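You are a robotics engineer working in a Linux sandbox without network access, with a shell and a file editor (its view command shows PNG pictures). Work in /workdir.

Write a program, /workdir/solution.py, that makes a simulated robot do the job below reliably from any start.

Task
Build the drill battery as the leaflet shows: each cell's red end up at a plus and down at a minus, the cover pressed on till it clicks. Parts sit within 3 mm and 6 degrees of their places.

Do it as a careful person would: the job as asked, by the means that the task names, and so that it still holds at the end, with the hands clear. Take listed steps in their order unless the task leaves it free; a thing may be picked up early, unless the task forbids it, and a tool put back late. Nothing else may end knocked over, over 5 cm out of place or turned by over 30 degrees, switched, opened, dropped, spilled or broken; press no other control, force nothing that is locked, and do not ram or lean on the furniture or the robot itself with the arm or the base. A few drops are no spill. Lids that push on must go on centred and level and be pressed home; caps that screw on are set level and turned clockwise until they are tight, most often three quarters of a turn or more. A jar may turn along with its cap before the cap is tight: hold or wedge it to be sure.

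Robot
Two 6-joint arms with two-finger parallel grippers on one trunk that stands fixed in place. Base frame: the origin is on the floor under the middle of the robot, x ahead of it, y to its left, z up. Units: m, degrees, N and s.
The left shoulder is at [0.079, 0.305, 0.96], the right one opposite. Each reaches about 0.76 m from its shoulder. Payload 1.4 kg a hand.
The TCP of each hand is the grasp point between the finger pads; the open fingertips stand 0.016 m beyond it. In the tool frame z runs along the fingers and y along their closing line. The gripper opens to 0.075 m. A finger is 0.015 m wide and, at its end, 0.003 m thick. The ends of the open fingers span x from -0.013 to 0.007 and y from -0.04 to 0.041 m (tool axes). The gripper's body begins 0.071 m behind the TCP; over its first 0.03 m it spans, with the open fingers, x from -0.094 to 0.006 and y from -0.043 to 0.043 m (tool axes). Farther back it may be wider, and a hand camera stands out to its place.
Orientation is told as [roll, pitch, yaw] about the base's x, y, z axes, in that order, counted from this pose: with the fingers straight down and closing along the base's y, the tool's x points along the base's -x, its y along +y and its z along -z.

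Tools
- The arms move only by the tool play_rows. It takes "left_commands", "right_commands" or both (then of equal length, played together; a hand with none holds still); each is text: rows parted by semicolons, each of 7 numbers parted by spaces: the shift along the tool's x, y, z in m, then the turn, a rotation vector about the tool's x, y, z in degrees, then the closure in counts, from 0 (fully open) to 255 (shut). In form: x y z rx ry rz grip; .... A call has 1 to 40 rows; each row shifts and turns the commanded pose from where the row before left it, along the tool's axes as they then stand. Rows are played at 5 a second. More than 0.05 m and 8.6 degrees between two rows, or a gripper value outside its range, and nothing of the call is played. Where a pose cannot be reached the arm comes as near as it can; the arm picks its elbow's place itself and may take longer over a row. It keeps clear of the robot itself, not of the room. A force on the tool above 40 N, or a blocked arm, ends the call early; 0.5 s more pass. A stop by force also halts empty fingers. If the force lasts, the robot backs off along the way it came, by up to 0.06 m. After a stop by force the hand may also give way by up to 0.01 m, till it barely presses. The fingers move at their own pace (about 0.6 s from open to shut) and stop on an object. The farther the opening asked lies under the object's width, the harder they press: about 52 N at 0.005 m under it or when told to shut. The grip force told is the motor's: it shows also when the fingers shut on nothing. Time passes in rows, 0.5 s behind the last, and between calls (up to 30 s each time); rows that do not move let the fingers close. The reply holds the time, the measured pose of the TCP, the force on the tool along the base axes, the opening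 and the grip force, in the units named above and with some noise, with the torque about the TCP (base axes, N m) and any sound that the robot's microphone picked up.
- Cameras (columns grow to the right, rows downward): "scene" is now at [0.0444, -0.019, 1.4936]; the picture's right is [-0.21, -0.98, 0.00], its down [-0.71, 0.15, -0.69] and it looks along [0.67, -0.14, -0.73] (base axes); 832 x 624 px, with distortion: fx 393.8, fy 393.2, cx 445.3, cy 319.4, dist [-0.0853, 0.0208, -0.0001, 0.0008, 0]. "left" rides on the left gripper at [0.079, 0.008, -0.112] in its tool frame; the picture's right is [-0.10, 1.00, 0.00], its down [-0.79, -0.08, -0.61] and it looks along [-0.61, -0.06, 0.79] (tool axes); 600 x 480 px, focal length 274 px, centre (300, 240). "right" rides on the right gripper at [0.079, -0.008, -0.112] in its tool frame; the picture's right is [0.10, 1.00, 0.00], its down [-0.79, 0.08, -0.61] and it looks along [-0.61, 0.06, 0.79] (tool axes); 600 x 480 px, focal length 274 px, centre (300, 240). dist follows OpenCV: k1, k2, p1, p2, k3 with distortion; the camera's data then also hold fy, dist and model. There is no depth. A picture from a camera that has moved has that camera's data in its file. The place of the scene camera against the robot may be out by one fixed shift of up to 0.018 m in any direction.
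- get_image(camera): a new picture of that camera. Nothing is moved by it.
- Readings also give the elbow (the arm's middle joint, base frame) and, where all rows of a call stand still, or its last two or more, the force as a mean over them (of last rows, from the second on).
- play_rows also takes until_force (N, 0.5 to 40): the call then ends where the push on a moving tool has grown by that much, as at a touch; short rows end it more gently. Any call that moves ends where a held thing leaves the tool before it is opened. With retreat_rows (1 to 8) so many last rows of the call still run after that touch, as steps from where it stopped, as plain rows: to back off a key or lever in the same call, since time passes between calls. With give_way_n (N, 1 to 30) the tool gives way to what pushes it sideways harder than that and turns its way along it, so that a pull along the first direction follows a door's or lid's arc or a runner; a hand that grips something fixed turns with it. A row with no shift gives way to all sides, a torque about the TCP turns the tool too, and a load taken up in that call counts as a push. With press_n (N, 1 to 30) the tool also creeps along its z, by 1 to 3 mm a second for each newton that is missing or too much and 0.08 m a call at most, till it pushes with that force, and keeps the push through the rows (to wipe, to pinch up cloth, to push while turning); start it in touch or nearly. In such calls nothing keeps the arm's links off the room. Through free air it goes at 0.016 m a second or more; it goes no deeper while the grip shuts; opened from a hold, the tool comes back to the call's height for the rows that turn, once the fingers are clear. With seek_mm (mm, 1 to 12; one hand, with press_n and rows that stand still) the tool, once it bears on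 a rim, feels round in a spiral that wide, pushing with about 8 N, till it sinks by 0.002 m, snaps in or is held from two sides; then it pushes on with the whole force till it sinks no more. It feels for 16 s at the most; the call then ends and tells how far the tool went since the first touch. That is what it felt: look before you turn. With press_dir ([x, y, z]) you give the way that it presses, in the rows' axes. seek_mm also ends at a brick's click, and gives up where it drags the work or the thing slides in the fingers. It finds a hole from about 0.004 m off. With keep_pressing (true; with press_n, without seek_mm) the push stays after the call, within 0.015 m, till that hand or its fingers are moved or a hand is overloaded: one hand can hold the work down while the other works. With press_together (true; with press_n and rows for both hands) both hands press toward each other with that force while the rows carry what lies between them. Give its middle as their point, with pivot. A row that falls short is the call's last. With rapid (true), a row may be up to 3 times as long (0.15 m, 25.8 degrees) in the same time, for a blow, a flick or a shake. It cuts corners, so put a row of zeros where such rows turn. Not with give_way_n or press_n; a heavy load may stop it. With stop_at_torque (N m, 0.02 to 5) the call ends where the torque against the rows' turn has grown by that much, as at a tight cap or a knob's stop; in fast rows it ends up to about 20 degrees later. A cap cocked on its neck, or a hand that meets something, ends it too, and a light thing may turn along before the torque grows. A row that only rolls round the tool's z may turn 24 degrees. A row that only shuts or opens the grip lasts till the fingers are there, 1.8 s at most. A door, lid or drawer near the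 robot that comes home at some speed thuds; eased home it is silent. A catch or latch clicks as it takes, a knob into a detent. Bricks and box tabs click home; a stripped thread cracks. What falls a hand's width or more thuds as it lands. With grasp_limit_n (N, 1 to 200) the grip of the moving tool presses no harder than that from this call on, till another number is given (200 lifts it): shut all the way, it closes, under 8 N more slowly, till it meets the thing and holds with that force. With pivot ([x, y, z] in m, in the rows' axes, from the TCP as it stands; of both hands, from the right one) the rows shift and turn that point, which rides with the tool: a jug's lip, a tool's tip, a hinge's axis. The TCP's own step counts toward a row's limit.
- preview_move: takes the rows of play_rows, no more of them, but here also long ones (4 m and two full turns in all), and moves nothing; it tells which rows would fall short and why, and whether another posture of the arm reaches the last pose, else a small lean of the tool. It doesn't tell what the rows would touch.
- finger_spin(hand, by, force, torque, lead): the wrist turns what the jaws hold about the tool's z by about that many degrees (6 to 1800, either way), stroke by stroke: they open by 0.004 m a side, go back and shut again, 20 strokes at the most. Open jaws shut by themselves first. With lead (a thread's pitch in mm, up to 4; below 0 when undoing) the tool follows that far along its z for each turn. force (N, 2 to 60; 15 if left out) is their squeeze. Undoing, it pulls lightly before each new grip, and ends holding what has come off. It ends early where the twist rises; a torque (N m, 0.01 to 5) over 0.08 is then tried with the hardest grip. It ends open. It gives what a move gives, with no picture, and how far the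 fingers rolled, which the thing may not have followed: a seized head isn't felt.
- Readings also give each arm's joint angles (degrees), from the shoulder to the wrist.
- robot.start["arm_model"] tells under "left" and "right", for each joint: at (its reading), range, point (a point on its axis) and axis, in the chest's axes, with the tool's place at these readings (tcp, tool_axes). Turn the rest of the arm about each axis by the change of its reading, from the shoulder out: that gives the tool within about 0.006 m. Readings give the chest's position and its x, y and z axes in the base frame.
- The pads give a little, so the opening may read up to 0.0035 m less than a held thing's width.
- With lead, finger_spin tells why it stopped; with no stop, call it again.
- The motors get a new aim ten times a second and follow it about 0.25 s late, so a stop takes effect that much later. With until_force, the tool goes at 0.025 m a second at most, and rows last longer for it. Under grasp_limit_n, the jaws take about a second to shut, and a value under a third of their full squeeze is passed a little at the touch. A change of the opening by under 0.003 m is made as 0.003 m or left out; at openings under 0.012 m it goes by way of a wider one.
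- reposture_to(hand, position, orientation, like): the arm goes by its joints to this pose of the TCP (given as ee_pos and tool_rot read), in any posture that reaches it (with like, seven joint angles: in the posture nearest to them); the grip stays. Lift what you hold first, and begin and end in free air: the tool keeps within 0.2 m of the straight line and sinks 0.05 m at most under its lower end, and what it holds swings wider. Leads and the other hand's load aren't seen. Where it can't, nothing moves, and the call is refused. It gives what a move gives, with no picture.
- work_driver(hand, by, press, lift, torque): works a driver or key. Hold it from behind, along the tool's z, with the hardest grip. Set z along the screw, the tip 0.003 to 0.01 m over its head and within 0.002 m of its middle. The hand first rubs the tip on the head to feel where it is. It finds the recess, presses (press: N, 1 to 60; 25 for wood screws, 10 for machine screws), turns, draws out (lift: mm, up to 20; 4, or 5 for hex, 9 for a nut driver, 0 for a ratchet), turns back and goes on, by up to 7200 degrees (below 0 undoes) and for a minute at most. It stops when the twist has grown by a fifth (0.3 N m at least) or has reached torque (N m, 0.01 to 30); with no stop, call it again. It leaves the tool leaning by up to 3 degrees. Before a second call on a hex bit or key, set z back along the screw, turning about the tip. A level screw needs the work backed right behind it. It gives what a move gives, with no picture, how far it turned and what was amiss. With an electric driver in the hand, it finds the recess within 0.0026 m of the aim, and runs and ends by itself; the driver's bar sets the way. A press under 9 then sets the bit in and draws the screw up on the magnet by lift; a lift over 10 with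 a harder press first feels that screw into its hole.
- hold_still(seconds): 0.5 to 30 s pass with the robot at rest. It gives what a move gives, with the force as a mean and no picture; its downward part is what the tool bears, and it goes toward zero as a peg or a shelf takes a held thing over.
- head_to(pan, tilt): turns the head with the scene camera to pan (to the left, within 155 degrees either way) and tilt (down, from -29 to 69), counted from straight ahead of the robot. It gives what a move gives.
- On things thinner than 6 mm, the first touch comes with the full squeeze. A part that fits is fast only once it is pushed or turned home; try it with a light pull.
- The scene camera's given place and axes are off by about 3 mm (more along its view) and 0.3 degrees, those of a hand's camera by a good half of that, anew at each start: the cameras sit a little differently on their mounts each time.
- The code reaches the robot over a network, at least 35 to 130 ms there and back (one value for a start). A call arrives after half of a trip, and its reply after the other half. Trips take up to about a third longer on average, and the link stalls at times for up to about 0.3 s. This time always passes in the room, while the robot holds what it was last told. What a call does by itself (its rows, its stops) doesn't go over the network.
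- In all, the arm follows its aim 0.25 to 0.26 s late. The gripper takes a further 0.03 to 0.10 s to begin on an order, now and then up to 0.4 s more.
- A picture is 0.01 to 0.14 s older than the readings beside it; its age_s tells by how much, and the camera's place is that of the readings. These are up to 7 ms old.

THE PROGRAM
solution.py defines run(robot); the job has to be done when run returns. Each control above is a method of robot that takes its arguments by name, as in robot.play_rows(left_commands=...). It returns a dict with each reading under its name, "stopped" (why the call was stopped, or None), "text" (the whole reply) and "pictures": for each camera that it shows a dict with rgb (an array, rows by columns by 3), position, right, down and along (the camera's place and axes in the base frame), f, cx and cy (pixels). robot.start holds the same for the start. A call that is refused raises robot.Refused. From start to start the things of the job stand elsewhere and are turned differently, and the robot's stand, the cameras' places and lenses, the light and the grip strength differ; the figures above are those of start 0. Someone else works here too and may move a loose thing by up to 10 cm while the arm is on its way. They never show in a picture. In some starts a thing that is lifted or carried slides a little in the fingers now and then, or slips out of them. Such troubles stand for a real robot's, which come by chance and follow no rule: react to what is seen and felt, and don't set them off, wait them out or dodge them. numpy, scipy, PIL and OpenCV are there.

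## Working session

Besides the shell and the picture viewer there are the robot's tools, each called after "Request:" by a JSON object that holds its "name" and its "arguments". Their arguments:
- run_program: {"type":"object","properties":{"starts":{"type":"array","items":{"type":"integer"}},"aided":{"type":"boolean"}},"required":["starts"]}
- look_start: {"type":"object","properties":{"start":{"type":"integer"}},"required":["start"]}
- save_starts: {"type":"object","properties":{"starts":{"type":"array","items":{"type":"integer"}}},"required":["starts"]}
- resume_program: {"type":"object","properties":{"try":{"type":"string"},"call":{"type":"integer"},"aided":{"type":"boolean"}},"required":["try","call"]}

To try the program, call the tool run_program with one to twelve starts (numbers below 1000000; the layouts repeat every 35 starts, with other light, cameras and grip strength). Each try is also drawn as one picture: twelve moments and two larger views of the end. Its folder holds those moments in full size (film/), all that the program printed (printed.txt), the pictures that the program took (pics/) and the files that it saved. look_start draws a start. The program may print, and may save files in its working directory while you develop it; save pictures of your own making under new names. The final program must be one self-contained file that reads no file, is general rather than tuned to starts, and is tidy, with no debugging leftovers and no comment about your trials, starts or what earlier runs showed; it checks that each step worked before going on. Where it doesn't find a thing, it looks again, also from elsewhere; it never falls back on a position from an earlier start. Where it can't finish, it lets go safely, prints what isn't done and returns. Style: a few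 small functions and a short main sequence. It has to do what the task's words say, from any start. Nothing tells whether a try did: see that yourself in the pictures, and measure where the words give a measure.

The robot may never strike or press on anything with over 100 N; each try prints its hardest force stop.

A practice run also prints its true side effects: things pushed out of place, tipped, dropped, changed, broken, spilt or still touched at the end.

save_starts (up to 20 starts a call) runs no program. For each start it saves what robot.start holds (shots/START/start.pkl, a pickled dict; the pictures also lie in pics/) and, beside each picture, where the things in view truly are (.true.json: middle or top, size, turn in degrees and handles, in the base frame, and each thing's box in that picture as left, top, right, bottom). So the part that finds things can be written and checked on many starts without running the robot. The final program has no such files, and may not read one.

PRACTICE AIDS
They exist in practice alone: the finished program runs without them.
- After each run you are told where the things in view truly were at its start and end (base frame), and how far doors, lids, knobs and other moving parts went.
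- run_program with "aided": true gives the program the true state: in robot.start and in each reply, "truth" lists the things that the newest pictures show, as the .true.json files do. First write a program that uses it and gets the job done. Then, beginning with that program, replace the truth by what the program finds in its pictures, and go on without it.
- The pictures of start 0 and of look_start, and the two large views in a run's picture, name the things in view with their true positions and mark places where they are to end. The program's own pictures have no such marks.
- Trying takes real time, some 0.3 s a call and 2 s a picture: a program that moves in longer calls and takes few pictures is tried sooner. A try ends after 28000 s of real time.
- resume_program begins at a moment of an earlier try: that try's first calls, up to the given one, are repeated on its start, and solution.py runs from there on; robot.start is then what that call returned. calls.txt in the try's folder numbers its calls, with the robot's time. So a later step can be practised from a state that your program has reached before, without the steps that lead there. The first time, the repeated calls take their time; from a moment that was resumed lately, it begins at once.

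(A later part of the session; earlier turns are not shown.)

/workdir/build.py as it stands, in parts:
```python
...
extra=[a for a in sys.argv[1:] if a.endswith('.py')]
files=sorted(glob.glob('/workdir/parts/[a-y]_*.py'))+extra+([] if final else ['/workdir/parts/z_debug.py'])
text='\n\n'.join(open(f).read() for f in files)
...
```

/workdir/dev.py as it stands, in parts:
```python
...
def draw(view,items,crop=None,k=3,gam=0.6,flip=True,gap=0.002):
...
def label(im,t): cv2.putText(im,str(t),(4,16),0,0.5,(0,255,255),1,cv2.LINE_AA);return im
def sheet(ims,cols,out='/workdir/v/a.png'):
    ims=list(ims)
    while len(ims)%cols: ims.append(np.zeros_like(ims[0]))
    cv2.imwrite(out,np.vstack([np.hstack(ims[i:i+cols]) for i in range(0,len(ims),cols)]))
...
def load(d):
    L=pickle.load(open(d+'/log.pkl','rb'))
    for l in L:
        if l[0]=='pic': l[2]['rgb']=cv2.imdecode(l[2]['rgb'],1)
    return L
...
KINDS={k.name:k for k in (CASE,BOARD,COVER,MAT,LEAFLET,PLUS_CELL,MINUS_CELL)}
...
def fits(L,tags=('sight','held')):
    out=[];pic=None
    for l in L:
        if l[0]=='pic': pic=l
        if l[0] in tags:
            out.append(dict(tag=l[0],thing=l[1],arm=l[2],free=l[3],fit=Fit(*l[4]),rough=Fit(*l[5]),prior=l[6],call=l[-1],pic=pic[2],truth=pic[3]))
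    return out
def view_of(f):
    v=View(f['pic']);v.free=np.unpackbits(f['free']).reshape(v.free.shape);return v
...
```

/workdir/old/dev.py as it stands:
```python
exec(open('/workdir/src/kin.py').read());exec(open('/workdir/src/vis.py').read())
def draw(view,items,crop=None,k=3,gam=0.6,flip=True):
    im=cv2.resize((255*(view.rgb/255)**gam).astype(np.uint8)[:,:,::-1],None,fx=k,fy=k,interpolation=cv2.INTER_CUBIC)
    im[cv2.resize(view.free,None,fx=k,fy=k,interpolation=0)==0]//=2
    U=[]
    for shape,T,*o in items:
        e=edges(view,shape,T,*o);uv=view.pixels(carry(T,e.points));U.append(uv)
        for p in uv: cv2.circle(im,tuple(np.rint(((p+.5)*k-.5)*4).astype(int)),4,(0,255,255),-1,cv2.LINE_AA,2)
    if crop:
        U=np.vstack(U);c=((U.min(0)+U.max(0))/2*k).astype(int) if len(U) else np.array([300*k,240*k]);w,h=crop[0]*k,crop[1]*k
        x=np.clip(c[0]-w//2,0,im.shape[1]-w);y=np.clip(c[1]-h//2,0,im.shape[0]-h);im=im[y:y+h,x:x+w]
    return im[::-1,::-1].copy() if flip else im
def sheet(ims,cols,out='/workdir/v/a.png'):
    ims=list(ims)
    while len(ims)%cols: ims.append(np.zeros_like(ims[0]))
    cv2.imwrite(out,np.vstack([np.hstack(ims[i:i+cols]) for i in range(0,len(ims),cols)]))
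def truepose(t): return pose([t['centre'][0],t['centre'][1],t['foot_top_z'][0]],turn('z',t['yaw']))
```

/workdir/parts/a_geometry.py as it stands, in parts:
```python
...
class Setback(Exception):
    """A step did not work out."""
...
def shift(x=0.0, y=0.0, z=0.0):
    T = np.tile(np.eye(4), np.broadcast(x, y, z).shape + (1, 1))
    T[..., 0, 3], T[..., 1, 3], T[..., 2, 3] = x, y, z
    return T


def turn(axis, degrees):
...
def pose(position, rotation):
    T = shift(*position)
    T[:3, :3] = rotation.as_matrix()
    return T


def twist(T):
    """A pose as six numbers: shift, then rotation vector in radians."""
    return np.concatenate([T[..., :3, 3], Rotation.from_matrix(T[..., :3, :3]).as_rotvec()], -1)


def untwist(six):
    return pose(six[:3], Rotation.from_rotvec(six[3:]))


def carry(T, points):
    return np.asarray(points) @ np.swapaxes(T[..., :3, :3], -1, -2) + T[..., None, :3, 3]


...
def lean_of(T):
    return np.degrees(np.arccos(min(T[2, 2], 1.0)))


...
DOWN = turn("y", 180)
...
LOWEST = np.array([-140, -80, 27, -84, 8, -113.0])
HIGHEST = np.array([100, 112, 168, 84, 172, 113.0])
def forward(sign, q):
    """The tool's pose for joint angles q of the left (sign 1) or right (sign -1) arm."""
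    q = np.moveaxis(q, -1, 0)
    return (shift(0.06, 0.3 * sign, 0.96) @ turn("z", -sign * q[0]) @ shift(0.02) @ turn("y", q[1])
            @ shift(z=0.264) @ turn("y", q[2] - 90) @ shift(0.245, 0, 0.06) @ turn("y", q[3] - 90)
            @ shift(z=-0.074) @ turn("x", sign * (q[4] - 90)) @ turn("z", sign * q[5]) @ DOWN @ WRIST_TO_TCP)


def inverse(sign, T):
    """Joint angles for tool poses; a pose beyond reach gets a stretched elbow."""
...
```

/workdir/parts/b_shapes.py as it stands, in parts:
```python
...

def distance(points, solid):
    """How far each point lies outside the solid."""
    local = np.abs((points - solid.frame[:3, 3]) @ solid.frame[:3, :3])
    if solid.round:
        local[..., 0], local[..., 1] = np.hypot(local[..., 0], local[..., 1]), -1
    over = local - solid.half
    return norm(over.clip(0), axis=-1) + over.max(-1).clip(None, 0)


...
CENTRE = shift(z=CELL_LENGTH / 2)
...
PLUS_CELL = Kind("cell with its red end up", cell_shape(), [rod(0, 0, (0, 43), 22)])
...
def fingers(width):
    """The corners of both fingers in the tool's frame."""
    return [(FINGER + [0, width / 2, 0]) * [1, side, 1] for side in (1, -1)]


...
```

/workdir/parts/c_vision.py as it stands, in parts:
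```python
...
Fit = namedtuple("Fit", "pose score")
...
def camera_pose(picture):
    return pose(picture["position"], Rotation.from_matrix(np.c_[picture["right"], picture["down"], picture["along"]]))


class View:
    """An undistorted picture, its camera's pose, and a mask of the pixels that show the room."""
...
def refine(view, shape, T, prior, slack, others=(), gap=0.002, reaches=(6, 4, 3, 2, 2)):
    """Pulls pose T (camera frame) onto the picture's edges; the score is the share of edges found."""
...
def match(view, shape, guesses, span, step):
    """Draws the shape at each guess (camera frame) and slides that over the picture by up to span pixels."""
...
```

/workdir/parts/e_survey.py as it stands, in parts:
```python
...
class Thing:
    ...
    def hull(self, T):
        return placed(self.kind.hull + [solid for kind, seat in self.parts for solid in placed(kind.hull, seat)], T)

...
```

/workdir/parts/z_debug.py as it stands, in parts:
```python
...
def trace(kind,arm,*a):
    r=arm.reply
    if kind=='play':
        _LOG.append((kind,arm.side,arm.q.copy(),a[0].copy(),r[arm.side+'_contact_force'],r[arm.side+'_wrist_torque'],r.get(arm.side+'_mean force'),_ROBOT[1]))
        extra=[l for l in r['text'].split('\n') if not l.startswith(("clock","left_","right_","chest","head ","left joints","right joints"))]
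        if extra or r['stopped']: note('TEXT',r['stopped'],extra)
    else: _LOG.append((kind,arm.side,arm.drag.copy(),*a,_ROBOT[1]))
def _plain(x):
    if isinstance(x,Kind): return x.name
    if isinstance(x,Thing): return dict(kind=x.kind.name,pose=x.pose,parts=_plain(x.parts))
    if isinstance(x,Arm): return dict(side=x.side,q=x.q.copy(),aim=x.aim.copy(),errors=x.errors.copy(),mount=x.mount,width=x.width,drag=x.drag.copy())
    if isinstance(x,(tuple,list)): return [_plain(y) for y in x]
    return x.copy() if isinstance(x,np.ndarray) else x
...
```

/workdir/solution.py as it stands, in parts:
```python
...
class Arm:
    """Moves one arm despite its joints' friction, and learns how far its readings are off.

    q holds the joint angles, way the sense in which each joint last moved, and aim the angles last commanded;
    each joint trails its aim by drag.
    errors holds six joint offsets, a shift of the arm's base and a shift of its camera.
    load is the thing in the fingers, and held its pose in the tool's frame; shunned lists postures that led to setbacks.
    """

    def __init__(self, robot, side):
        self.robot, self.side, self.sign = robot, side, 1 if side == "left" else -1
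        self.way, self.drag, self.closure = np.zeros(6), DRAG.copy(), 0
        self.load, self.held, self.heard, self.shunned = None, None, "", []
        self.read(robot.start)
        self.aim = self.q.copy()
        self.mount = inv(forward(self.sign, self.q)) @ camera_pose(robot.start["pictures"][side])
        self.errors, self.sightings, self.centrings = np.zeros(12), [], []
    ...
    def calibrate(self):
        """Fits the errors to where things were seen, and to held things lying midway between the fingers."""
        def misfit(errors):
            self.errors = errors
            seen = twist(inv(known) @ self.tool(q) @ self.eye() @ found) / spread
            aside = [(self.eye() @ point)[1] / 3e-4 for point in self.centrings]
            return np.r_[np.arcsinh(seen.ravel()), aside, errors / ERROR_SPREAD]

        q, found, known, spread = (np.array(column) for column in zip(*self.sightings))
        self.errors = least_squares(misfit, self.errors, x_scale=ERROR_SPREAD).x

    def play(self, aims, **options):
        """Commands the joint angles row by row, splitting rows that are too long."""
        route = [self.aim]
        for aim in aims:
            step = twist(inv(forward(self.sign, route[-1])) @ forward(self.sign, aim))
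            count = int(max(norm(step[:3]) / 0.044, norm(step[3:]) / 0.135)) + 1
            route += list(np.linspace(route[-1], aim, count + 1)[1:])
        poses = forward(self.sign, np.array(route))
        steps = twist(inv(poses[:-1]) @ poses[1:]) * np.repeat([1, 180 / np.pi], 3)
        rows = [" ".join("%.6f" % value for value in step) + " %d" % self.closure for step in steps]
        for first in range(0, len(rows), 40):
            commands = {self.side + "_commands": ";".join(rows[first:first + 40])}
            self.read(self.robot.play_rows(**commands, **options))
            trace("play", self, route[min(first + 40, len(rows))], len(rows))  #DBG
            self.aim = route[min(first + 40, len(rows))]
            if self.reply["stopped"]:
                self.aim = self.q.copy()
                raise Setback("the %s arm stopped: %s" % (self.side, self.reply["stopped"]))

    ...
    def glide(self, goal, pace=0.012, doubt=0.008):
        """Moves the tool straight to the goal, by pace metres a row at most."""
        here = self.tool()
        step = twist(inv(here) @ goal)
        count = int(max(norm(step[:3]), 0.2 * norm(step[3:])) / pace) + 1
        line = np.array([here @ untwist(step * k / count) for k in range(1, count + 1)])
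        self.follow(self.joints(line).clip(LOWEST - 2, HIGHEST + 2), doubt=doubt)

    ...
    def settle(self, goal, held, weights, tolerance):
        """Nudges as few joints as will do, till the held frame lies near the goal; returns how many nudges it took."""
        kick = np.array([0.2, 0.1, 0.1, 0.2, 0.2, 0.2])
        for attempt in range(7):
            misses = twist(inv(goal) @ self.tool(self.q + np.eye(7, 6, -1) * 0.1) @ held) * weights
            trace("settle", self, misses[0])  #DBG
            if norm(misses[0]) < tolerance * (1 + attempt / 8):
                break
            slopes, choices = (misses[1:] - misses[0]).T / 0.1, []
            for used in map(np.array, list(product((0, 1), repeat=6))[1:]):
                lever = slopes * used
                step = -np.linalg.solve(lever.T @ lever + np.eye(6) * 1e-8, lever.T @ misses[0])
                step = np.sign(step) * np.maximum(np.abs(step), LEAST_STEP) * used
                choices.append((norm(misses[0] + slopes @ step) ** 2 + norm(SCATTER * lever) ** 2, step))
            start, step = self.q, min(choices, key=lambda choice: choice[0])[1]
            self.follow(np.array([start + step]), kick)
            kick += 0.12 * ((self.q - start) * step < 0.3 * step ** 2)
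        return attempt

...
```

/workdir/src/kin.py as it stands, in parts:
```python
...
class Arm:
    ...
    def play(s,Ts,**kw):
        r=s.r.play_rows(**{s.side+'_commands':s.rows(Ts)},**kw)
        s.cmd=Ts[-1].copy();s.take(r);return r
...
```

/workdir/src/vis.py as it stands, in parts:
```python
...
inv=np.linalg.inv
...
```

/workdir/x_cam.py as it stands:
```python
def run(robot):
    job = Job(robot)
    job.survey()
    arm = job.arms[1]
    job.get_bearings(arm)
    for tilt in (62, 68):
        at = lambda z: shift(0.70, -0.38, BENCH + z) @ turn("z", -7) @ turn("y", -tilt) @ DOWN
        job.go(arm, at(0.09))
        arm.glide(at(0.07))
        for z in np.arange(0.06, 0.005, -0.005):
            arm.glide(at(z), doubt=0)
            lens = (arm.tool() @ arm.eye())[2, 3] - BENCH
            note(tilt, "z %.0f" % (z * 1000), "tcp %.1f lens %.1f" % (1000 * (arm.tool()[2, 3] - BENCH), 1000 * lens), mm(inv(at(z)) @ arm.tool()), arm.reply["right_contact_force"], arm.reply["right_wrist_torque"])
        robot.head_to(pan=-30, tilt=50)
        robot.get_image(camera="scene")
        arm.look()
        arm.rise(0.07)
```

```bash
cd /workdir && ls runs/016_start0 && head -120 runs/016_start0/notes.txt | cut -c1-220
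```

```text
calls.txt
film
film.png
log.pkl
notes.txt
pics
printed.txt
solution.py
[0 0] travel left arch 0 gap 0.108 [-50.  -5. 103.  72.  90.   0.]
[1 3] travel right arch 0 gap 0.108 [-50.  -5. 103.  72.  90.   0.]
[4 9] chart case 0.84 [512.4 -93.2 743.    0.    0.   86.5]
[4 9] chart link board 0.87 [431.7 201.7 740.    0.    0.   64. ]
[4 9] chart cover 0.72 [ 458.7 -348.9  740.     0.     0.    86.2]
[4 9] survey 0 [('case', [512.0, -93.0]), (' board', [432.0, 202.0]), ('cover', [459.0, -349.0]), ('eaflet', [699.0, -81.0]), ('mat', [570.0, -110.0]), ('end up', [660.0, 64.0]), ('end up', [635.0, -397.0]), ('d down', [
[4 9] == take case right cost 0.8 Grip(point=(-68, 0, 45), heading=300, width=0.008, opening=0.032) tilt 15 [512.4 -93.2 743.    0.    0.   86.5] [531.1 -49.5 743.    0.    0.   73.9]
[4 9] travel right arch 0 gap 0.048 [-7. 37. 81. 57. 89. -6.]
[6 20] sight cover 0.75 0.91 [ 2.5 10.8 -0.3  1.7 -1.  -0.6]
[6 20] travel right arch 0 gap 0.048 [24. 51. 57. 59. 88. -5.]
[8 24] sight case 0.76 0.60 [-5.1 -1.9  1.3  0.2 -0.9 -0.6]
[8 24] errors right [ 0.2   0.28 -0.14 -1.74  1.12 -0.67 -0.83  4.76  1.91  0.03  0.09 -0.04]
[8 24] travel right arch 0 gap 0.046 [16. 43. 73. 50. 86. -9.]
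[10 26] sight case 0.84 0.60 [-0.6  0.7 -0.5 -0.   0.5 -0.1]
[12 28] sight case 0.83 0.65 [ 0.6  0.2 -0.4 -0.2  0.1  0. ]
[13 30] reach [-0.8 -0.5 -1.  -0.2 -0.1  0. ]
[13 30] grasp [-0.8 -0.5 -1.  -0.2 -0.1  0. ]
[14 31] width 0.0072
[16 33] held case 0.82 0.62 [-0.4  0.7  0.4  0.1 -0.1  0.4]
[16 33] travel right arch 0 gap 0.040 [21. 48. 65. 54. 91.  9.]
[18 35] held case 0.83 0.62 [-0.1  0.   0.1 -0.1 -0.   0. ]
[22 41] set down [-0.3  0.6  0.3  0.2 -0.1  0. ]
[24 43] travel right arch 0 gap 0.022 [-50.  -5. 103.  72.  90.   0.]
[27 50] chart case 0.81 [530.7 -49.4 743.    0.    0.   73.1]
[27 50] chart link board 0.87 [430.4 202.3 740.    0.    0.   64.2]
[27 50] chart cover 0.73 [ 459.8 -349.3  740.     0.     0.    86.3]
[27 50] survey 0 [('case', [531.0, -49.0]), (' board', [430.0, 202.0]), ('cover', [460.0, -349.0]), ('eaflet', [698.0, -79.0]), ('mat', [563.0, -113.0]), ('end up', [633.0, -396.0]), ('d down', [625.0, -342.0]), ('d down
[27 50] == take cell with its red end down right cost 0.7 Grip(point=(0, 0, 38), heading=0, width=0.022, opening=0.046) tilt 20 [ 564.2 -352.7  742.     0.     0.     0. ] [504.3 -93.6 763.    0.    0.   88.1]
[27 50] travel right arch 0 gap 0.045 [-7. 48. 66. 47. 87. -6.]
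[29 61] sight d down 0.86 0.78 [-3.1  2.5  2.9 -0.   0.  -0. ]
[31 63] sight d down 0.89 0.80 [ 0.5  0.1 -0.3 -0.   0.  -0. ]
[32 64] reach [-0.3 -0.7 -0.6 -0.2 -0.2 -0.1]
[32 64] grasp [-0.3 -0.7 -0.6 -0.2 -0.2 -0.1]
[33 66] width 0.021
[35 68] held d down 0.86 0.71 [-0.9 -0.4  0.5  0.3  0.1  0. ]
[35 68] travel right arch 3 gap 0.019 [ 22.  48.  62.  63.  71. -63.]
[37 73] held d down 0.65 0.59 [ 0.2 -0.1 -0.1 -0.  -0.4  0. ]
[37 73] sight case 0.84 0.72 [ 0.7 -2.1  1.1  0.9 -0.4  0.9]
[38 74] gate 1 [-0.8  2.3 47.4  0.3  0.2 -0. ] [-2.0, 0.9, 2.6]
[39 74] held d down 0.65 0.60 [ 0.1 -0.1 -0.   0.  -0.1 -0. ]
[39 74] sight case 0.84 0.72 [-0.5  0.4 -0.2 -0.1  0.1 -0. ]
[39 74] aim [-1.4  0.6 47.3  0.4 -0.1 -0. ]
[41 76] held d down 0.66 0.59 [ 0. -0. -0. -0. -0.  0.]
[41 76] sight case 0.85 0.70 [ 0.5  0.1  0.3  0.2 -0.2  0.1]
[41 76] aim [-0.1 -0.1 47.4 -0.1 -0.4  1.3]
[42 77] gate 2 [ 1.   0.8 30.1 -0.  -0.3  0.2] [0.5, -1.0, 2.6]
[43 77] held d down 0.65 0.55 [ 0.   0.1 -0.1  0.1  0.  -0. ]
[43 77] sight case 0.83 0.74 [-0.3  0.3  0.2 -0.1  0.1 -0.1]
[43 77] aim [ 0.2 -0.7 29.6  0.1 -0.4  0.2]
[44 79] gate 3 [ 0.3  1.  17.3  0.4 -0.   0.1] [0.3, -0.7, 3.8]
[47 82] sight case 0.86 0.73 [-0.5  0.1 -0.5  0.  -0.  -0.3]
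[47 82] inspect d down [0.92 0.32 0.58]
[47 82] == take cell with its red end up right cost 0.6 Grip(point=(0, 0, 38), heading=0, width=0.022, opening=0.046) tilt 20 [ 573.6 -405.5  742.     0.     0.   -15. ] [513.5 -70.8 763.1   0.5   0.2  73.6]
[47 82] travel right arch 0 gap 0.029 [-12.  53.  57.  51.  89.   3.]
[49 88] sight end up 0.77 0.76 [-1.  -1.4  0.1 -0.   0.1 -0. ]
[51 89] sight end up 0.79 0.76 [-1.5  0.4  1.4 -0.   0.  -0. ]
[52 91] reach [-0.8  0.1 -0.3 -0.2 -0.3  0.1]
[52 91] grasp [-0.8  0.1 -0.3 -0.2 -0.3  0.1]
[53 92] width 0.021
[55 94] held end up 0.77 0.65 [-1.9 -0.3  1.1 -0.7  0.3  0. ]
[55 94] travel right arch 3 gap 0.028 [ 24.  52.  55.  62.  72. -47.]
[57 99] held end up 0.73 0.54 [ 0.2  0.3 -0.3  0.3  0.2  0. ]
[57 99] sight case 0.86 0.69 [ 0.6 -1.2  0.7 -0.1 -0.1 -0. ]
[58 100] gate 1 [ 0.6 -0.  51.3  0.1 -0.1 -0.1] [10.7, 3.8, 0.8]
[59 100] held end up 0.75 0.56 [ 0.2  0.1 -0.2  0.1  0.1  0. ]
[59 100] sight case 0.87 0.70 [-0.4  0.1  0.  -0.1 -0.2 -0.1]
[59 100] aim [ 1.  -1.3 50.9  0.3  0.2 -0. ]
[61 102] held end up 0.75 0.53 [ 0.1 -0.  -0.1  0.   0.   0. ]
[61 102] sight case 0.87 0.70 [-1.3 -0.5 -0.2  0.   0.1 -0.2]
[61 102] aim [ 0.8 -0.6 50.6  0.7  0.4 -1.7]
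[62 103] gate 2 [ 1.9 -0.  32.5 -0.1 -0.3  0.1] [8.1, 2.3, 1.1]
[63 103] held end up 0.77 0.55 [ 0.1  0.  -0.  -0.  -0.  -0. ]
[63 103] sight case 0.86 0.69 [ 0.2 -0.4  0.3 -0.1 -0.3  0.1]
[63 103] aim [ 1.4 -0.7 32.1 -0.1 -0.1 -0.1]
[66 106] held end up 0.75 0.55 [ 0.1  0.  -0.   0.  -0.  -0. ]
[66 106] sight case 0.84 0.68 [-0.   0.9 -0.2  0.   0.2  0. ]
[66 106] aim [-0.5 -1.8 31.9 -0.   0.3 -1.8]
[68 107] held end up 0.75 0.58 [ 0.1  0.  -0.1  0.1 -0.  -0. ]
[68 107] sight case 0.87 0.68 [-0.2 -0.1  0.3  0.2 -0.2 -0.1]
[68 107] aim [-0.4 -0.1 31.7  0.5  0.4 -3.3]
[69 109] gate 3 [ 0.1  1.3 14.8 -0.1  0.1 -0. ] [-2.0, 0.1, 2.9]
[72 112] sight case 0.87 0.67 [-0.3 -0.3 -0.6 -0.2  0.7 -0.2]
[72 112] inspect end up [0.85 0.34 0.35]
[72 112] == take cell with its red end down right cost 0.6 Grip(point=(0, 0, 38), heading=0, width=0.022, opening=0.046) tilt 25 [ 582.2 -461.9  742.     0.     0.   -15. ] [522.3 -48.2 763.   -0.1   0.2  73.5]
[72 112] travel right arch 0 gap 0.025 [-18.  54.  58.  46.  87.  -2.]
[74 117] sight d down 0.85 0.65 [-3.7  0.2  1.6 -0.  -0.   0. ]
[76 118] sight d down 0.87 0.72 [-1.3  1.5  1.  -0.1 -0.   0. ]
[77 120] reach [ 0.4  0.3 -0.4  0.   0.2 -0.1]
[77 120] grasp [ 0.4  0.3 -0.4  0.   0.2 -0.1]
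[78 122] width 0.0213
[80 124] held d down 0.84 0.73 [-0.1 -0.5  0.6 -0.9 -0.3  0. ]
[80 124] travel right arch 3 gap 0.028 [ 25.  53.  55.  58.  70. -44.]
[82 128] held d down 0.67 0.53 [ 0.1 -0.2 -0.  -0.5 -0.1  0. ]
[82 128] sight case 0.86 0.73 [ 0.9 -0.3  0.9 -0.2  0.1  0.3]
[83 130] gate 1 [-0.7  0.5 49.5 -0.  -0.  -0.2] [0.9, -0.4, 3.6]
[84 130] held d down 0.66 0.54 [ 0.1 -0.1 -0.1 -0.2 -0.1  0. ]
[84 130] sight case 0.88 0.70 [-0.3  0.2 -0.1 -0.  -0.1 -0. ]
[84 130] aim [-1.3 -0.9 49.1 -0.2 -0.  -0.2]
[86 132] held d down 0.67 0.55 [ 0.1  0.  -0.   0.  -0.  -0. ]
[86 132] sight case 0.87 0.70 [-0.7 -0.6 -0.   0.1  0.1 -0.1]
[86 132] aim [ 0.7  0.3 49.2 -0.  -0.6  0.4]
[87 133] gate 2 [ 0.6  1.9 29.2  0.2  0.1  0.2] [-0.9, -0.7, 3.5]
[88 133] held d down 0.66 0.46 [ 0.1  0.1  0.   0.  -0.1 -0. ]
[88 133] sight case 0.86 0.70 [ 1.5  1.8  0.   0.4 -0.5  0.1]
[88 133] aim [-1.4 -0.7 28.7 -0.2  0.5  0. ]
[90 135] held d down 0.66 0.46 [ 0.1  0.1 -0.1  0.1 -0.1 -0. ]
[90 135] sight case 0.87 0.69 [-0.5 -0.9  0.4 -0.1  0.   0. ]
[90 135] aim [-0.6  0.1 27.9 -0.1  0.3  0.7]
[91 136] gate 3 [-0.4  1.5 15.   0.1  0.2  0.2] [2.3, -0.1, 4.0]
[94 139] sight case 0.87 0.67 [-1.2 -0.1 -0.5 -0.3  0.5 -0. ]
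[94 139] inspect d down [0.91 0.41 0.52]
[94 139] == take cell with its red end up right cost 0.9 Grip(point=(0, 0, 38), heading=0, width=0.022, opening=0.046) tilt 30 [ 633.3 -396.4  742.     0.     0.     0. ] [529.5 -24.8 763.1  -0.3   0.1  73.9]
[94 139] travel right arch 0 gap 0.032 [-11.  58.  51.  44.  83.  -9.]
[96 144] sight end up 0.80 0.74 [-1.2 -0.8 -0.1 -0.   0.   0. ]
[98 145] sight end up 0.83 0.73 [-0.4  1.4  0.3 -0.1  0.   0. ]
[99 147] reach [-1.6 -0.3 -0.9  0.1 -0.4  0.1]
[99 147] grasp [-1.6 -0.3 -0.9  0.1 -0.4  0.1]
[100 148] width 0.021
[102 150] held end up 0.82 0.65 [-3.2 -0.5  1.5 -0.2  0.3  0. ]
[102 150] travel right arch 6 gap 0.025 [ 27.  48.  65.  42.  73. -27.]
```

```bash
cd /workdir && grep -h -B2 -A3 "TEXT" runs/016_start{3,10,17}/notes.txt | cut -c1-260 | head -50; echo; for s in 0 1 4 6 7 9 11 13; do sed -n '/take cover/,$p' runs/016_start$s/notes.txt | grep -E "gate [34]|push|inspect" | cut -c1-90 | tail -5; done; tail -3 runs/016_start0/calls.txt | cut -c1-300
```

```text
[101 153] grasp [-1.7  0.8 -1.4 -0.  -0.3 -0.1]
[102 154] width 0.0211
[103 156] TEXT stopped in row 6 (right hand): the held thing left the tool; the commanded pose is now the measured one ['stopped in row 6 (right hand): the held thing left the tool; the commanded pose is now the measured one']
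[103 156] SETBACK the right arm stopped: stopped in row 6 (right hand): the held thing left the tool; the commanded pose is now the measured one
[104 157] travel right arch 0 gap 0.080 [-50.  -5. 103.  72.  90.   0.]
[107 162] chart case 0.8 [ 549.3 -118.7  743.     0.     0.    46.1]
--
[348 435] grasp [ 0.1 -0.1 -0.7  0.   0.2 -0. ]
[349 437] width 0.0211
[350 439] TEXT stopped in row 5 (right hand): the held thing left the tool; the commanded pose is now the measured one ['stopped in row 5 (right hand): the held thing left the tool; the commanded pose is now the measured one']
[350 439] SETBACK the right arm stopped: stopped in row 5 (right hand): the held thing left the tool; the commanded pose is now the measured one
[351 440] travel right arch 0 gap 0.088 [-50.  -5. 103.  72.  90.   0.]
[354 447] chart case 0.81 [509.8  45.7 743.    0.    0.  -90. ]
--
[515 638] held end up 0.77 0.42 [-0.1 -0.5  0.8 -0.1 -0.   0. ]
[515 638] travel left arch 3 gap 0.027 [ 27.  35.  90.  21.  82. -15.]
[516 641] TEXT stopped in row 7 (left hand): the held thing left the tool; the commanded pose is now the measured one ['stopped in row 7 (left hand): the held thing left the tool; the commanded pose is now the measured one']
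[516 641] SETBACK the left arm stopped: stopped in row 7 (left hand): the held thing left the tool; the commanded pose is now the measured one
[517 642] travel left arch 0 gap 0.070 [-50.  -5. 103.  72.  90.   0.]
[520 648] chart case 0.82 [513.   48.3 743.   -0.   -0.  -90. ]
--
[33 86] grasp [ 1.3  0.8  0.3 -0.1  0.3 -0. ]
[34 87] width 0.021
[35 90] TEXT stopped in row 6 (left hand): the held thing left the tool; the commanded pose is now the measured one ['stopped in row 6 (left hand): the held thing left the tool; the commanded pose is now the measured one']
[35 90] SETBACK the left arm stopped: stopped in row 6 (left hand): the held thing left the tool; the commanded pose is now the measured one
[36 91] travel left arch 0 gap 0.078 [-50.  -5. 103.  72.  90.   0.]
[39 97] chart case 0.86 [535.3 101.5 743.    0.    0.  -45.2]

[507 600] gate 3 [-0.2 -1.  11.8 -0.1 -0.1 -0.3] [0.3, 1.1, 2.8]
[511 603] gate 4 [-0.2 -1.2  1.9 -0.  -0.   0.1] [2.4, -0.1, 4.8]
[512 606] push 16 [-0.6 -2.4  0.5 -0.2 -0.  -0.1] [-2.7, -1.3, 0.6] [0.11, 0.16, -0.08]
[515 608] inspect cover [0.81 0.31 0.55]
[510 651] gate 3 [ 1.3  1.1 13.3  0.  -0.1  0.1] [1.3, 1.1, 3.1]
[515 656] gate 4 [ 1.1 -0.   2.4 -0.3 -0.3  0.2] [1.3, 0.2, 2.8]
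[516 659] push 16 [-0.1 -2.1  1.7 -0.4 -0.2  0.1] [5.9, 3.4, 0.5] [-0.28, 0.27, -0.09]
[519 661] inspect cover [0.78 0.32 0.57]
[378 561] gate 3 [-0.1  2.  12.5  0.1 -0.1 -0. ] [-3.5, -1.4, 2.2]
[380 563] gate 4 [ 0.5  2.7  1.8 -0.1 -0.   0.1] [1.5, 1.1, 4.9]
[381 566] push 16 [ 0.4  3.5  1.1  0.  -0.   0.2] [2.0, 0.7, 1.1] [-0.25, 0.19, 0.02]
[384 568] inspect cover [0.82 0.14 0.37]
[346 471] gate 3 [ 0.4 -0.5 12.3 -0.2 -0.1  0.1] [-0.7, 0.0, 3.2]
[348 472] gate 4 [-0.4  0.6  2.1  0.1 -0.1  0.2] [-2.3, -2.8, 5.0]
[349 475] push 16 [-1.4  1.   1.8  0.2  0.   0.3] [-1.6, -1.0, -1.2] [0.1, 0.12, -0.01]
[352 478] inspect cover [0.83 0.31 0.54]
[354 482] gate 4 [ 0.4  1.3  6.7 -0.   0.1 -0. ] [2.4, 0.8, 7.0]
[355 483] gate 3 [-1.  -0.6  6.  -0.3  0.4  0.2] [6.0, 4.9, -4.1]
[367 494] gate 4 [ 0.3 -0.4  2.5 -0.1 -0.  -0. ] [0.3, 0.1, 2.9]
[368 496] push 16 [ 0.8  0.1  1.1 -0.   0.   0.1] [-4.1, -3.0, -1.9] [-0.03, -0.12, 0.0]
[371 499] inspect cover [0.86 0.17 0.44]
[1088 1254] gate 3 [ 1.1  0.3 13.8  0.3 -0.3 -0.1] [0.4, 0.0, 4.3]
[1090 1256] gate 4 [ 1.7 -0.4  1.8  0.1 -0.2 -0.1] [0.3, -0.3, 3.9]
[1091 1259] push 16 [ 2.   0.7  0.6  0.3 -0.2 -0.2] [-3.0, -2.5, 1.3] [-0.31, 0.12, 0.01]
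[1094 1261] inspect cover [0.81 0.1  0.36]
[581 698] gate 3 [-0.2 -2.5  7.3 -1.1  0.   0.4] [-0.5, 0.5, -4.0]
[598 714] gate 4 [ 0.7 -0.   5.4 -0.4  0.6  0.1] [-11.7, -3.9, 2.0]
[599 717] push 16 [-1.  -0.9  1.8 -0.4  1.2  0.2] [1.9, 1.7, -0.7] [-0.15, -0.03, -0.09]
[600 720] push 24 [-1.7 -1.2 -0.3 -0.3  1.2  0. ] [2.1, 1.3, -1.3] [-0.27, -0.01, -0.06]
[603 723] inspect cover [0.8  0.09 0.27]
[342 492] gate 3 [-0.1 -0.  11.2 -0.  -0.2 -0. ] [0.8, -1.6, 2.4]
[344 494] gate 4 [ 0.1 -0.3  1.5  0.  -0.   0. ] [1.1, -0.5, 3.8]
[345 497] push 16 [ 0.2 -0.7  1.2 -0.  -0.1 -0.1] [1.8, -1.9, 0.9] [-0.03, 0.17, 0.1]
[348 499] inspect cover [0.82 0.26 0.53]
514 608.2 s play_rows
515 608.3 s get_image
516 616.0 s play_rows
```

```bash
cd /workdir && grep -l get_image x_*.py src/* old/*/* 2>/dev/null | head; grep -n "get_image" -A3 x_cam.py | head -20; python - <<'E'
import pickle
s=pickle.load(open('shots/0/start.pkl','rb'));print({k:(v if k not in('pictures','arm_model','text') else '..') for k,v in s.items()})
E
```

```text
x_cam.py
x_survey.py
old/v16/d_arm.py
old/v16/g_job.py
old/v16/z_debug.py
15:        robot.get_image(camera="scene")
16-        arm.look()
17-        arm.rise(0.07)
{'stopped': None, 'text': '..', 'clock': 0.0, 'left_ee_pos': [0.3023, 0.3832, 0.9606], 'left_tool_rot': [0.6, 2.3, 0.8], 'left_contact_force': [-0.3, -0.9, 0.2], 'left_wrist_torque': [0.01, 0.03, -0.01], 'left_width': 0.075, 'left_finger_force': 0.1, 'left_joint angles': [-15.6, 7.7, 0.0, 101.2, 73.1, 91.2, -14.8], 'left_elbow': [0.1129, 0.315, 1.2221], 'right_ee_pos': [0.2909, -0.2677, 0.985], 'right_tool_rot': [0.9, -0.6, 0.5], 'right_contact_force': [-0.7, -0.1, 0.3], 'right_wrist_torque': [0.02, -0.07, 0.02], 'right_width': 0.075, 'right_finger_force': 0.1, 'right_joint angles': [6.3, 0.4, 0.0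, 103.0, 76.0, 89.2, 5.8], 'right_elbow': [0.0819, -0.2982, 1.224], 'chest position': [-0.0001, -0.0, 0.9598], 'chest axes': [[1.0, 0.0, 0.0], [0.0, 1.0, 0.0], [0.0, 0.0, 1.0]], 'head pan, tilt': [-11.9, 46.7], 'pictures': '..', 'arm_model': '..'}
```

```bash
cd /workdir && cat > parts/d_arm.py <<'E'
# ---------------------------------------------------------------- an arm

SHOULDER = np.array([0, 1.0, 0, 0, 0, 0])
DRAG = np.array([0.58, 1.1, 1.1, 1.33, 1.1, 0.93])
BACKLASH = np.array([0.16, 0.08, 0.03, 0.05, 0.11, 0.08])
LEAST_STEP = np.array([0.2, 0.55, 0.45, 0.15, 0.12, 0.12])
SCATTER = np.array([0.13, 0.3, 0.3, 0.17, 0.13, 0.13])
STIFFNESS = np.radians([80, 80, 80, 10, 10, 10])
ERROR_SPREAD = np.r_[0.7, 1, 1, 4, 3, 3, [0.015] * 3, [0.002] * 3]
PARKED = np.array([-50, -5, 103, 72, 90, 0.0])
WIDEST = 0.075


def drag(q):
    """How far each joint trails its aim; the shoulder's friction grows with its load."""
    return DRAG + 0.9 * np.sin(np.radians(q[1])) * SHOULDER


class Arm:
    """Moves one arm despite its joints' friction, and learns how far its readings are off.

    q holds the joint angles, way the sense in which each joint last moved, and aim the angles last commanded;
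    bias is the part of their difference that friction does not explain.
    errors holds six joint offsets, a shift of the arm's base and a shift of its camera.
    load is the thing in the fingers, and held its pose in the tool's frame.
    shunned lists postures that led to setbacks.
    """

    def __init__(self, robot, side):
        self.robot, self.side, self.sign = robot, side, 1 if side == "left" else -1
        self.way, self.bias, self.closure = np.zeros(6), np.array([0, -0.3, -0.25, -0.1, 0, 0]), 0
        self.load, self.held, self.heard, self.shunned = None, None, "", []
        self.read(robot.start)
        self.aim = self.q.copy()
        self.mount = inv(forward(self.sign, self.q)) @ camera_pose(robot.start["pictures"][side])
        self.mount[:3, 3] = 0.079, 0.0077 * self.sign, -0.1125
        self.errors, self.sightings, self.centrings = np.zeros(12), [], []

    def read(self, reply):
        turned = Rotation.from_euler("xyz", reply[self.side + "_tool_rot"], degrees=True)
        self.q = inverse(self.sign, pose(reply[self.side + "_ee_pos"], turned) @ DOWN) - self.way * BACKLASH
        self.width = reply[self.side + "_width"]
        self.heard += reply["text"]
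        self.reply = reply  #DBG

    def tool(self, q=None):
        return shift(*self.errors[6:9]) @ forward(self.sign, (self.q if q is None else q) + self.errors[:6])

    def eye(self):
        return shift(*self.errors[9:]) @ self.mount

    def joints(self, T):
        return inverse(self.sign, shift(*-self.errors[6:9]) @ T) - self.errors[:6]

    def cargo(self):
        """Points all over each solid of the load, in the tool's frame."""
        return [lattice(solid) for solid in self.load.hull(self.held)] if self.load else []

    def look(self):
        reply = self.robot.get_image(camera=self.side)
        self.read(reply)
        view = View(reply["pictures"][self.side])
        view.pose = self.tool() @ self.eye()
        return view

    def calibrate(self):
        """Fits the errors to where things were seen, and to held things lying midway between the fingers."""
        def misfit(errors):
            self.errors = errors
            seen = twist(inv(known) @ self.tool(q) @ self.eye() @ found) / spread
            aside = [(self.eye() @ point)[1] / 3e-4 for point in self.centrings]
            return np.r_[np.arcsinh(seen.ravel()), aside, errors / ERROR_SPREAD]

        q, found, known, spread = (np.array(column) for column in zip(*self.sightings))
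        self.errors = least_squares(misfit, self.errors, x_scale=ERROR_SPREAD).x

    def play(self, aims):
        """Commands the joint angles row by row, splitting rows that are too long."""
        route = [self.aim]
        for aim in aims:
            step = twist(inv(forward(self.sign, route[-1])) @ forward(self.sign, aim))
            count = int(max(norm(step[:3]) / 0.04, norm(step[3:]) / 0.125)) + 1
            route += list(np.linspace(route[-1], aim, count + 1)[1:])
        poses = forward(self.sign, np.array(route))
        steps = twist(inv(poses[:-1]) @ poses[1:]) * np.repeat([1, 180 / np.pi], 3)
        rows = [" ".join("%.6f" % value for value in step) + " %d" % self.closure for step in steps]
        for first in range(0, len(rows), 40):
            reply = self.robot.play_rows(**{self.side + "_commands": ";".join(rows[first:first + 40])})
            self.read(reply)
            self.aim = self.q.copy() if reply["stopped"] else route[min(first + 40, len(rows))]
            trace("play", self, self.aim, len(rows))  #DBG
            if reply["stopped"]:
                raise Setback("the %s arm %s" % (self.side, reply["stopped"]))

    def follow(self, path, kick=0.0, free=True):
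        """Moves along joint angles, leading each joint by its drag; a move through free air teaches the bias."""
        start, aims = self.q, []
        moving = np.abs(path - start).max(0) > 0.1
        for before, after in zip([start, *path], path):
            self.way = np.where(moving & (after != before), np.sign(after - before), self.way)
            lead = self.way * drag(after)
            aims.append(self.bias + np.where(moving, after + lead, start + 0.3 * lead))
        self.play([aims[0] + kick * moving * self.way * drag(start), *aims[1:], aims[-1]])
        slid = self.way * (self.q - [start, *path][-min(len(path) + 1, 5)]) > 0.4
        trace("follow", self, start, path[-1], self.way * moving, slid & free)  #DBG
        self.bias += 0.2 * free * slid * (path[-1] - self.q).clip(-0.5, 0.5)

    def glide(self, goal, pace=0.012, free=True):
        """Moves the tool straight to the goal, by pace metres a row at most."""
        here = self.tool()
        step = twist(inv(here) @ goal)
        count = int(max(norm(step[:3]), 0.2 * norm(step[3:])) / pace) + 1
        line = np.array([here @ untwist(step * k / count) for k in range(1, count + 1)])
        self.follow(self.joints(line).clip(LOWEST - 2, HIGHEST + 2), free=free)

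    def rise(self, height, pace=0.012):
        self.glide(shift(z=height) @ self.tool(), pace, free=False)

    def arc(self):
        """For each metre that the shoulder alone raises the load: how the load moves, and how the joints turn."""
        step = twist(inv(self.tool() @ self.held) @ self.tool(self.q + 0.1 * SHOULDER) @ self.held)
        return step / step[2], 0.1 * SHOULDER / step[2]

    def dip(self, depth):
        """Lowers the load by the shoulder alone, which keeps it to a known arc."""
        self.follow(self.q - np.outer([0.6, 1], depth * self.arc()[1]), free=False)

    def settle(self, goal, held, weights, tolerance):
        """Nudges as few joints as will do, till the held frame lies near the goal; returns how many nudges it took."""
        kick = np.array([0.2, 0.1, 0.1, 0.2, 0.2, 0.2])
        for nudges in range(7):
            misses = twist(inv(goal) @ self.tool(self.q + np.eye(7, 6, -1) * 0.1) @ held) @ weights.T
            trace("settle", self, misses[0])  #DBG
            if norm(misses[0]) < tolerance * (1 + nudges / 8):
                break
            slopes, choices = (misses[1:] - misses[0]).T / 0.1, []
            for used in map(np.array, list(product((0, 1), repeat=6))[1:]):
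                lever = slopes * used
                step = -np.linalg.solve(lever.T @ lever + np.eye(6) * 1e-8, lever.T @ misses[0])
                step = np.sign(step) * np.maximum(np.abs(step), LEAST_STEP) * used
                choices.append((norm(misses[0] + slopes @ step) ** 2 + norm(SCATTER * lever) ** 2, step))
            start, step = self.q, min(choices, key=lambda choice: choice[0])[1]
            self.follow(np.array([start + step]), kick, free=False)
            kick += 0.12 * ((self.q - start) * step < 0.3 * step ** 2)
        return nudges

    def push(self, point, force):
        """Bears down with force newtons on a point fixed to the tool, by offsetting the soft joints' aims; eases off."""
        heights = (self.tool(self.q + np.eye(7, 6, -1) * 0.1) @ [*point, 1])[:, 2]
        offset = force * (heights[0] - heights[1:]) / np.radians(0.1) / STIFFNESS
        self.way, rest = np.sign(offset), self.q + self.bias
        aim = rest + offset + np.clip(offset, -drag(self.q), drag(self.q))
        self.play([*np.linspace(self.aim, aim, 6)[1:], aim, aim, *np.linspace(aim, rest, 4)])

    def set_opening(self, opening):
        self.closure = int(round(255 * (1 - min(opening, WIDEST) / WIDEST)))

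    def grip(self, opening):
        self.set_opening(opening)
        self.play([self.q + self.bias + 0.3 * self.way * drag(self.q)] * 2)
E
python - <<'E'
import re
p='/workdir/parts/b_shapes.py';s=open(p).read()
s=s.replace('''def distance(points, solid):''','''def lattice(solid):
    """Points all over a solid's box, 25 mm apart at most."""
    return carry(solid.frame, list(product(*[np.linspace(-h, h, int(h / 0.0125) + 2) for h in solid.half])))


def distance(points, solid):''')
open(p,'w').write(s)
p='/workdir/parts/z_debug.py';s=open(p).read()
s=s.replace("arm.drag.copy()","arm.bias.copy()").replace("drag=x.drag.copy()","bias=x.bias.copy()")
open(p,'w').write(s)
E
```

```text
(no output)
```

```bash
cd /workdir && cat > t35.py <<'E'
from dev import *
np.set_printoptions(precision=2,suppress=True,linewidth=220)
n=np.arange(100);ATT=CENTRE@turn('z',137.5*n)@turn('y',np.degrees(np.arccos(1-(n+0.5)/50)))@inv(CENTRE)
FREE=(0.02,0.02,0.02,0.3,0.3,0.001)
def general(view,shape,prior,span,others,mode):
    best=Fit(prior,0)
    for r in range(1+(mode>0)):
        rough=match(view,shape,best.pose@ATT,span if r==0 else 12,2)[:5]
        if mode==2 and r==0:
            c=(rough[0].pose@CENTRE)[:3,3]
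            rough=match(view,shape,np.vstack([shift(*c*k)@rough[0].pose@ATT for k in(-0.13,0,0.15)]),12,2)[:8]
        F=[refine(view,shape,r.pose,r.pose,FREE,others,0.001,(6,6,4,3,2,2)) for r in rough]
        best=max(F+[best],key=lambda f:f.score)
        if mode==2: break
    return best
if __name__=='__main__':
  ims=[]
  for r in sys.argv[1:]:
    F=fits(load(r))
    for i,f in enumerate(F):
        if 'cell' not in f['thing']['kind'] or f['tag']!='sight': continue
        v=view_of(f);c=carry(f['thing']['pose'],[(0,0,.0215)])[0]
        tr=min([t for t in f['truth'] if t['name'].endswith('cell')]+[dict(centre=[9,9,9],tilt=0)],key=lambda t:norm(np.array(t['centre'])-c))
        if not 5<tr['tilt']<175: continue
        kind=KINDS[f['thing']['kind']];o=[]
        for mode in range(3):
            t=time.time();b=general(v,kind.shape,f['prior'],60,[],mode);t=time.time()-t
            W=v.pose@b.pose
            o.append('%.2f %3d %s %.1fs'%(b.score,lean_of(W),(((W@CENTRE)[:3,3]-tr['centre'])*1000).round(),t))
        print(r[9:],f['call'],'true %3d'%(tr['tilt'] if kind is PLUS_CELL else 180-tr['tilt']),((c-tr['centre'])*1000).round(),' | '.join(o))
        ims.append(label(draw(v,[(kind.shape,b.pose)],(106,106),2,gap=0.001),f['call']))
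  sheet(ims[:24],6)
E
python t35.py runs/016_start{3,10,17}
```

```text
start3 109 true  90 [25. -6. -3.] 0.80  89 [ 6. -1. -1.] 0.9s | 0.81  89 [ 6. -1. -1.] 1.6s | 0.81  89 [ 6. -1. -1.] 2.4s
start3 115 true  90 [23. -3. -4.] 0.77  90 [ 5.  5. -5.] 0.9s | 0.77  90 [ 5.  5. -5.] 1.5s | 0.76  93 [ 2.  4. -2.] 2.3s
start3 121 true  90 [25. -5. -4.] 0.19   6 [16. -3.  7.] 0.9s | 0.74  87 [ 7.  1. -0.] 1.6s | 0.83  89 [6. 1. 1.] 2.7s
start3 127 true  90 [25. -2. -4.] 0.72  93 [ 0.  6. -5.] 0.9s | 0.72  93 [ 0.  6. -5.] 1.5s | 0.82  87 [ 2.  6. -5.] 2.5s
start3 133 true  90 [25. -4. -4.] 0.72  92 [ 2.  3. -1.] 0.9s | 0.72  92 [ 2.  3. -1.] 1.6s | 0.72  92 [ 2.  3. -1.] 2.5s
start3 139 true  90 [23. -3. -4.] 0.74  89 [ 6. -3. -1.] 0.9s | 0.74  89 [ 6. -3. -1.] 1.4s | 0.75  89 [ 6. -3. -1.] 2.4s
start3 145 true  90 [25. -5. -4.] 0.84  90 [ 4.  1. -0.] 0.9s | 0.85  90 [ 4.  1. -0.] 1.5s | 0.84  90 [ 5.  1. -1.] 2.2s
start10 563 true  74 [  1. -16.  -4.] 0.72  70 [5. 9. 5.] 0.9s | 0.72  70 [4. 9. 5.] 1.5s | 0.73  69 [ 5. 10.  4.] 2.6s
start10 575 true  74 [  1. -14.  -4.] 0.63  72 [ 0. 10.  5.] 0.9s | 0.64  72 [ 0. 10.  6.] 1.5s | 0.64  72 [ 1. 10.  5.] 2.5s
start10 587 true  74 [  1. -16.  -3.] 0.66  72 [5. 8. 4.] 0.9s | 0.66  72 [5. 8. 4.] 1.5s | 0.66  72 [5. 8. 4.] 2.5s
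start10 599 true  74 [  1. -14.  -4.] 0.27  42 [9. 3. 1.] 0.9s | 0.27  42 [9. 3. 1.] 1.4s | 0.22 137 [11.  8.  7.] 2.3s
start10 611 true  74 [  1. -14.  -4.] 0.60  72 [3. 8. 5.] 0.9s | 0.61  72 [3. 8. 5.] 1.5s | 0.60  72 [3. 8. 5.] 2.3s
start10 623 true  90 [-11.  -8.  12.] 0.58  88 [4. 1. 4.] 0.9s | 0.60  89 [ 9.  1. -3.] 1.4s | 0.63  89 [ 17.   1. -13.] 2.3s
start10 635 true  74 [  1. -14.  -4.] 0.79  72 [3. 8. 6.] 0.8s | 0.79  72 [3. 8. 6.] 1.4s | 0.78  73 [3. 8. 6.] 2.4s
start10 647 true  90 [-11.  -6.  12.] 0.49  89 [ 2. -0.  6.] 1.0s | 0.50  89 [2. 0. 6.] 1.6s | 0.51  82 [ 27.  11. -17.] 2.5s
start17 79 true  22 [ 0.  4. -6.] 0.64  14 [-3.  3.  6.] 1.0s | 0.64  14 [-3.  3.  6.] 1.6s | 0.64  15 [-3.  2.  5.] 2.5s
start17 85 true  22 [ 1.  5. -6.] 0.64  21 [-1. -2.  5.] 0.9s | 0.64  21 [-1. -2.  5.] 1.5s | 0.64  20 [-0. -1.  3.] 2.4s
start17 91 true  22 [-0.  5. -6.] 0.73  14 [-4. -0.  4.] 0.9s | 0.73  14 [-4. -0.  4.] 1.5s | 0.74  14 [-4. -0.  4.] 2.5s
start17 93 true  22 [-3.  6.  1.] 0.63  16 [-3.  1.  3.] 1.0s | 0.64  15 [-3.  1.  3.] 1.6s | 0.64  15 [-3.  1.  3.] 2.6s
```

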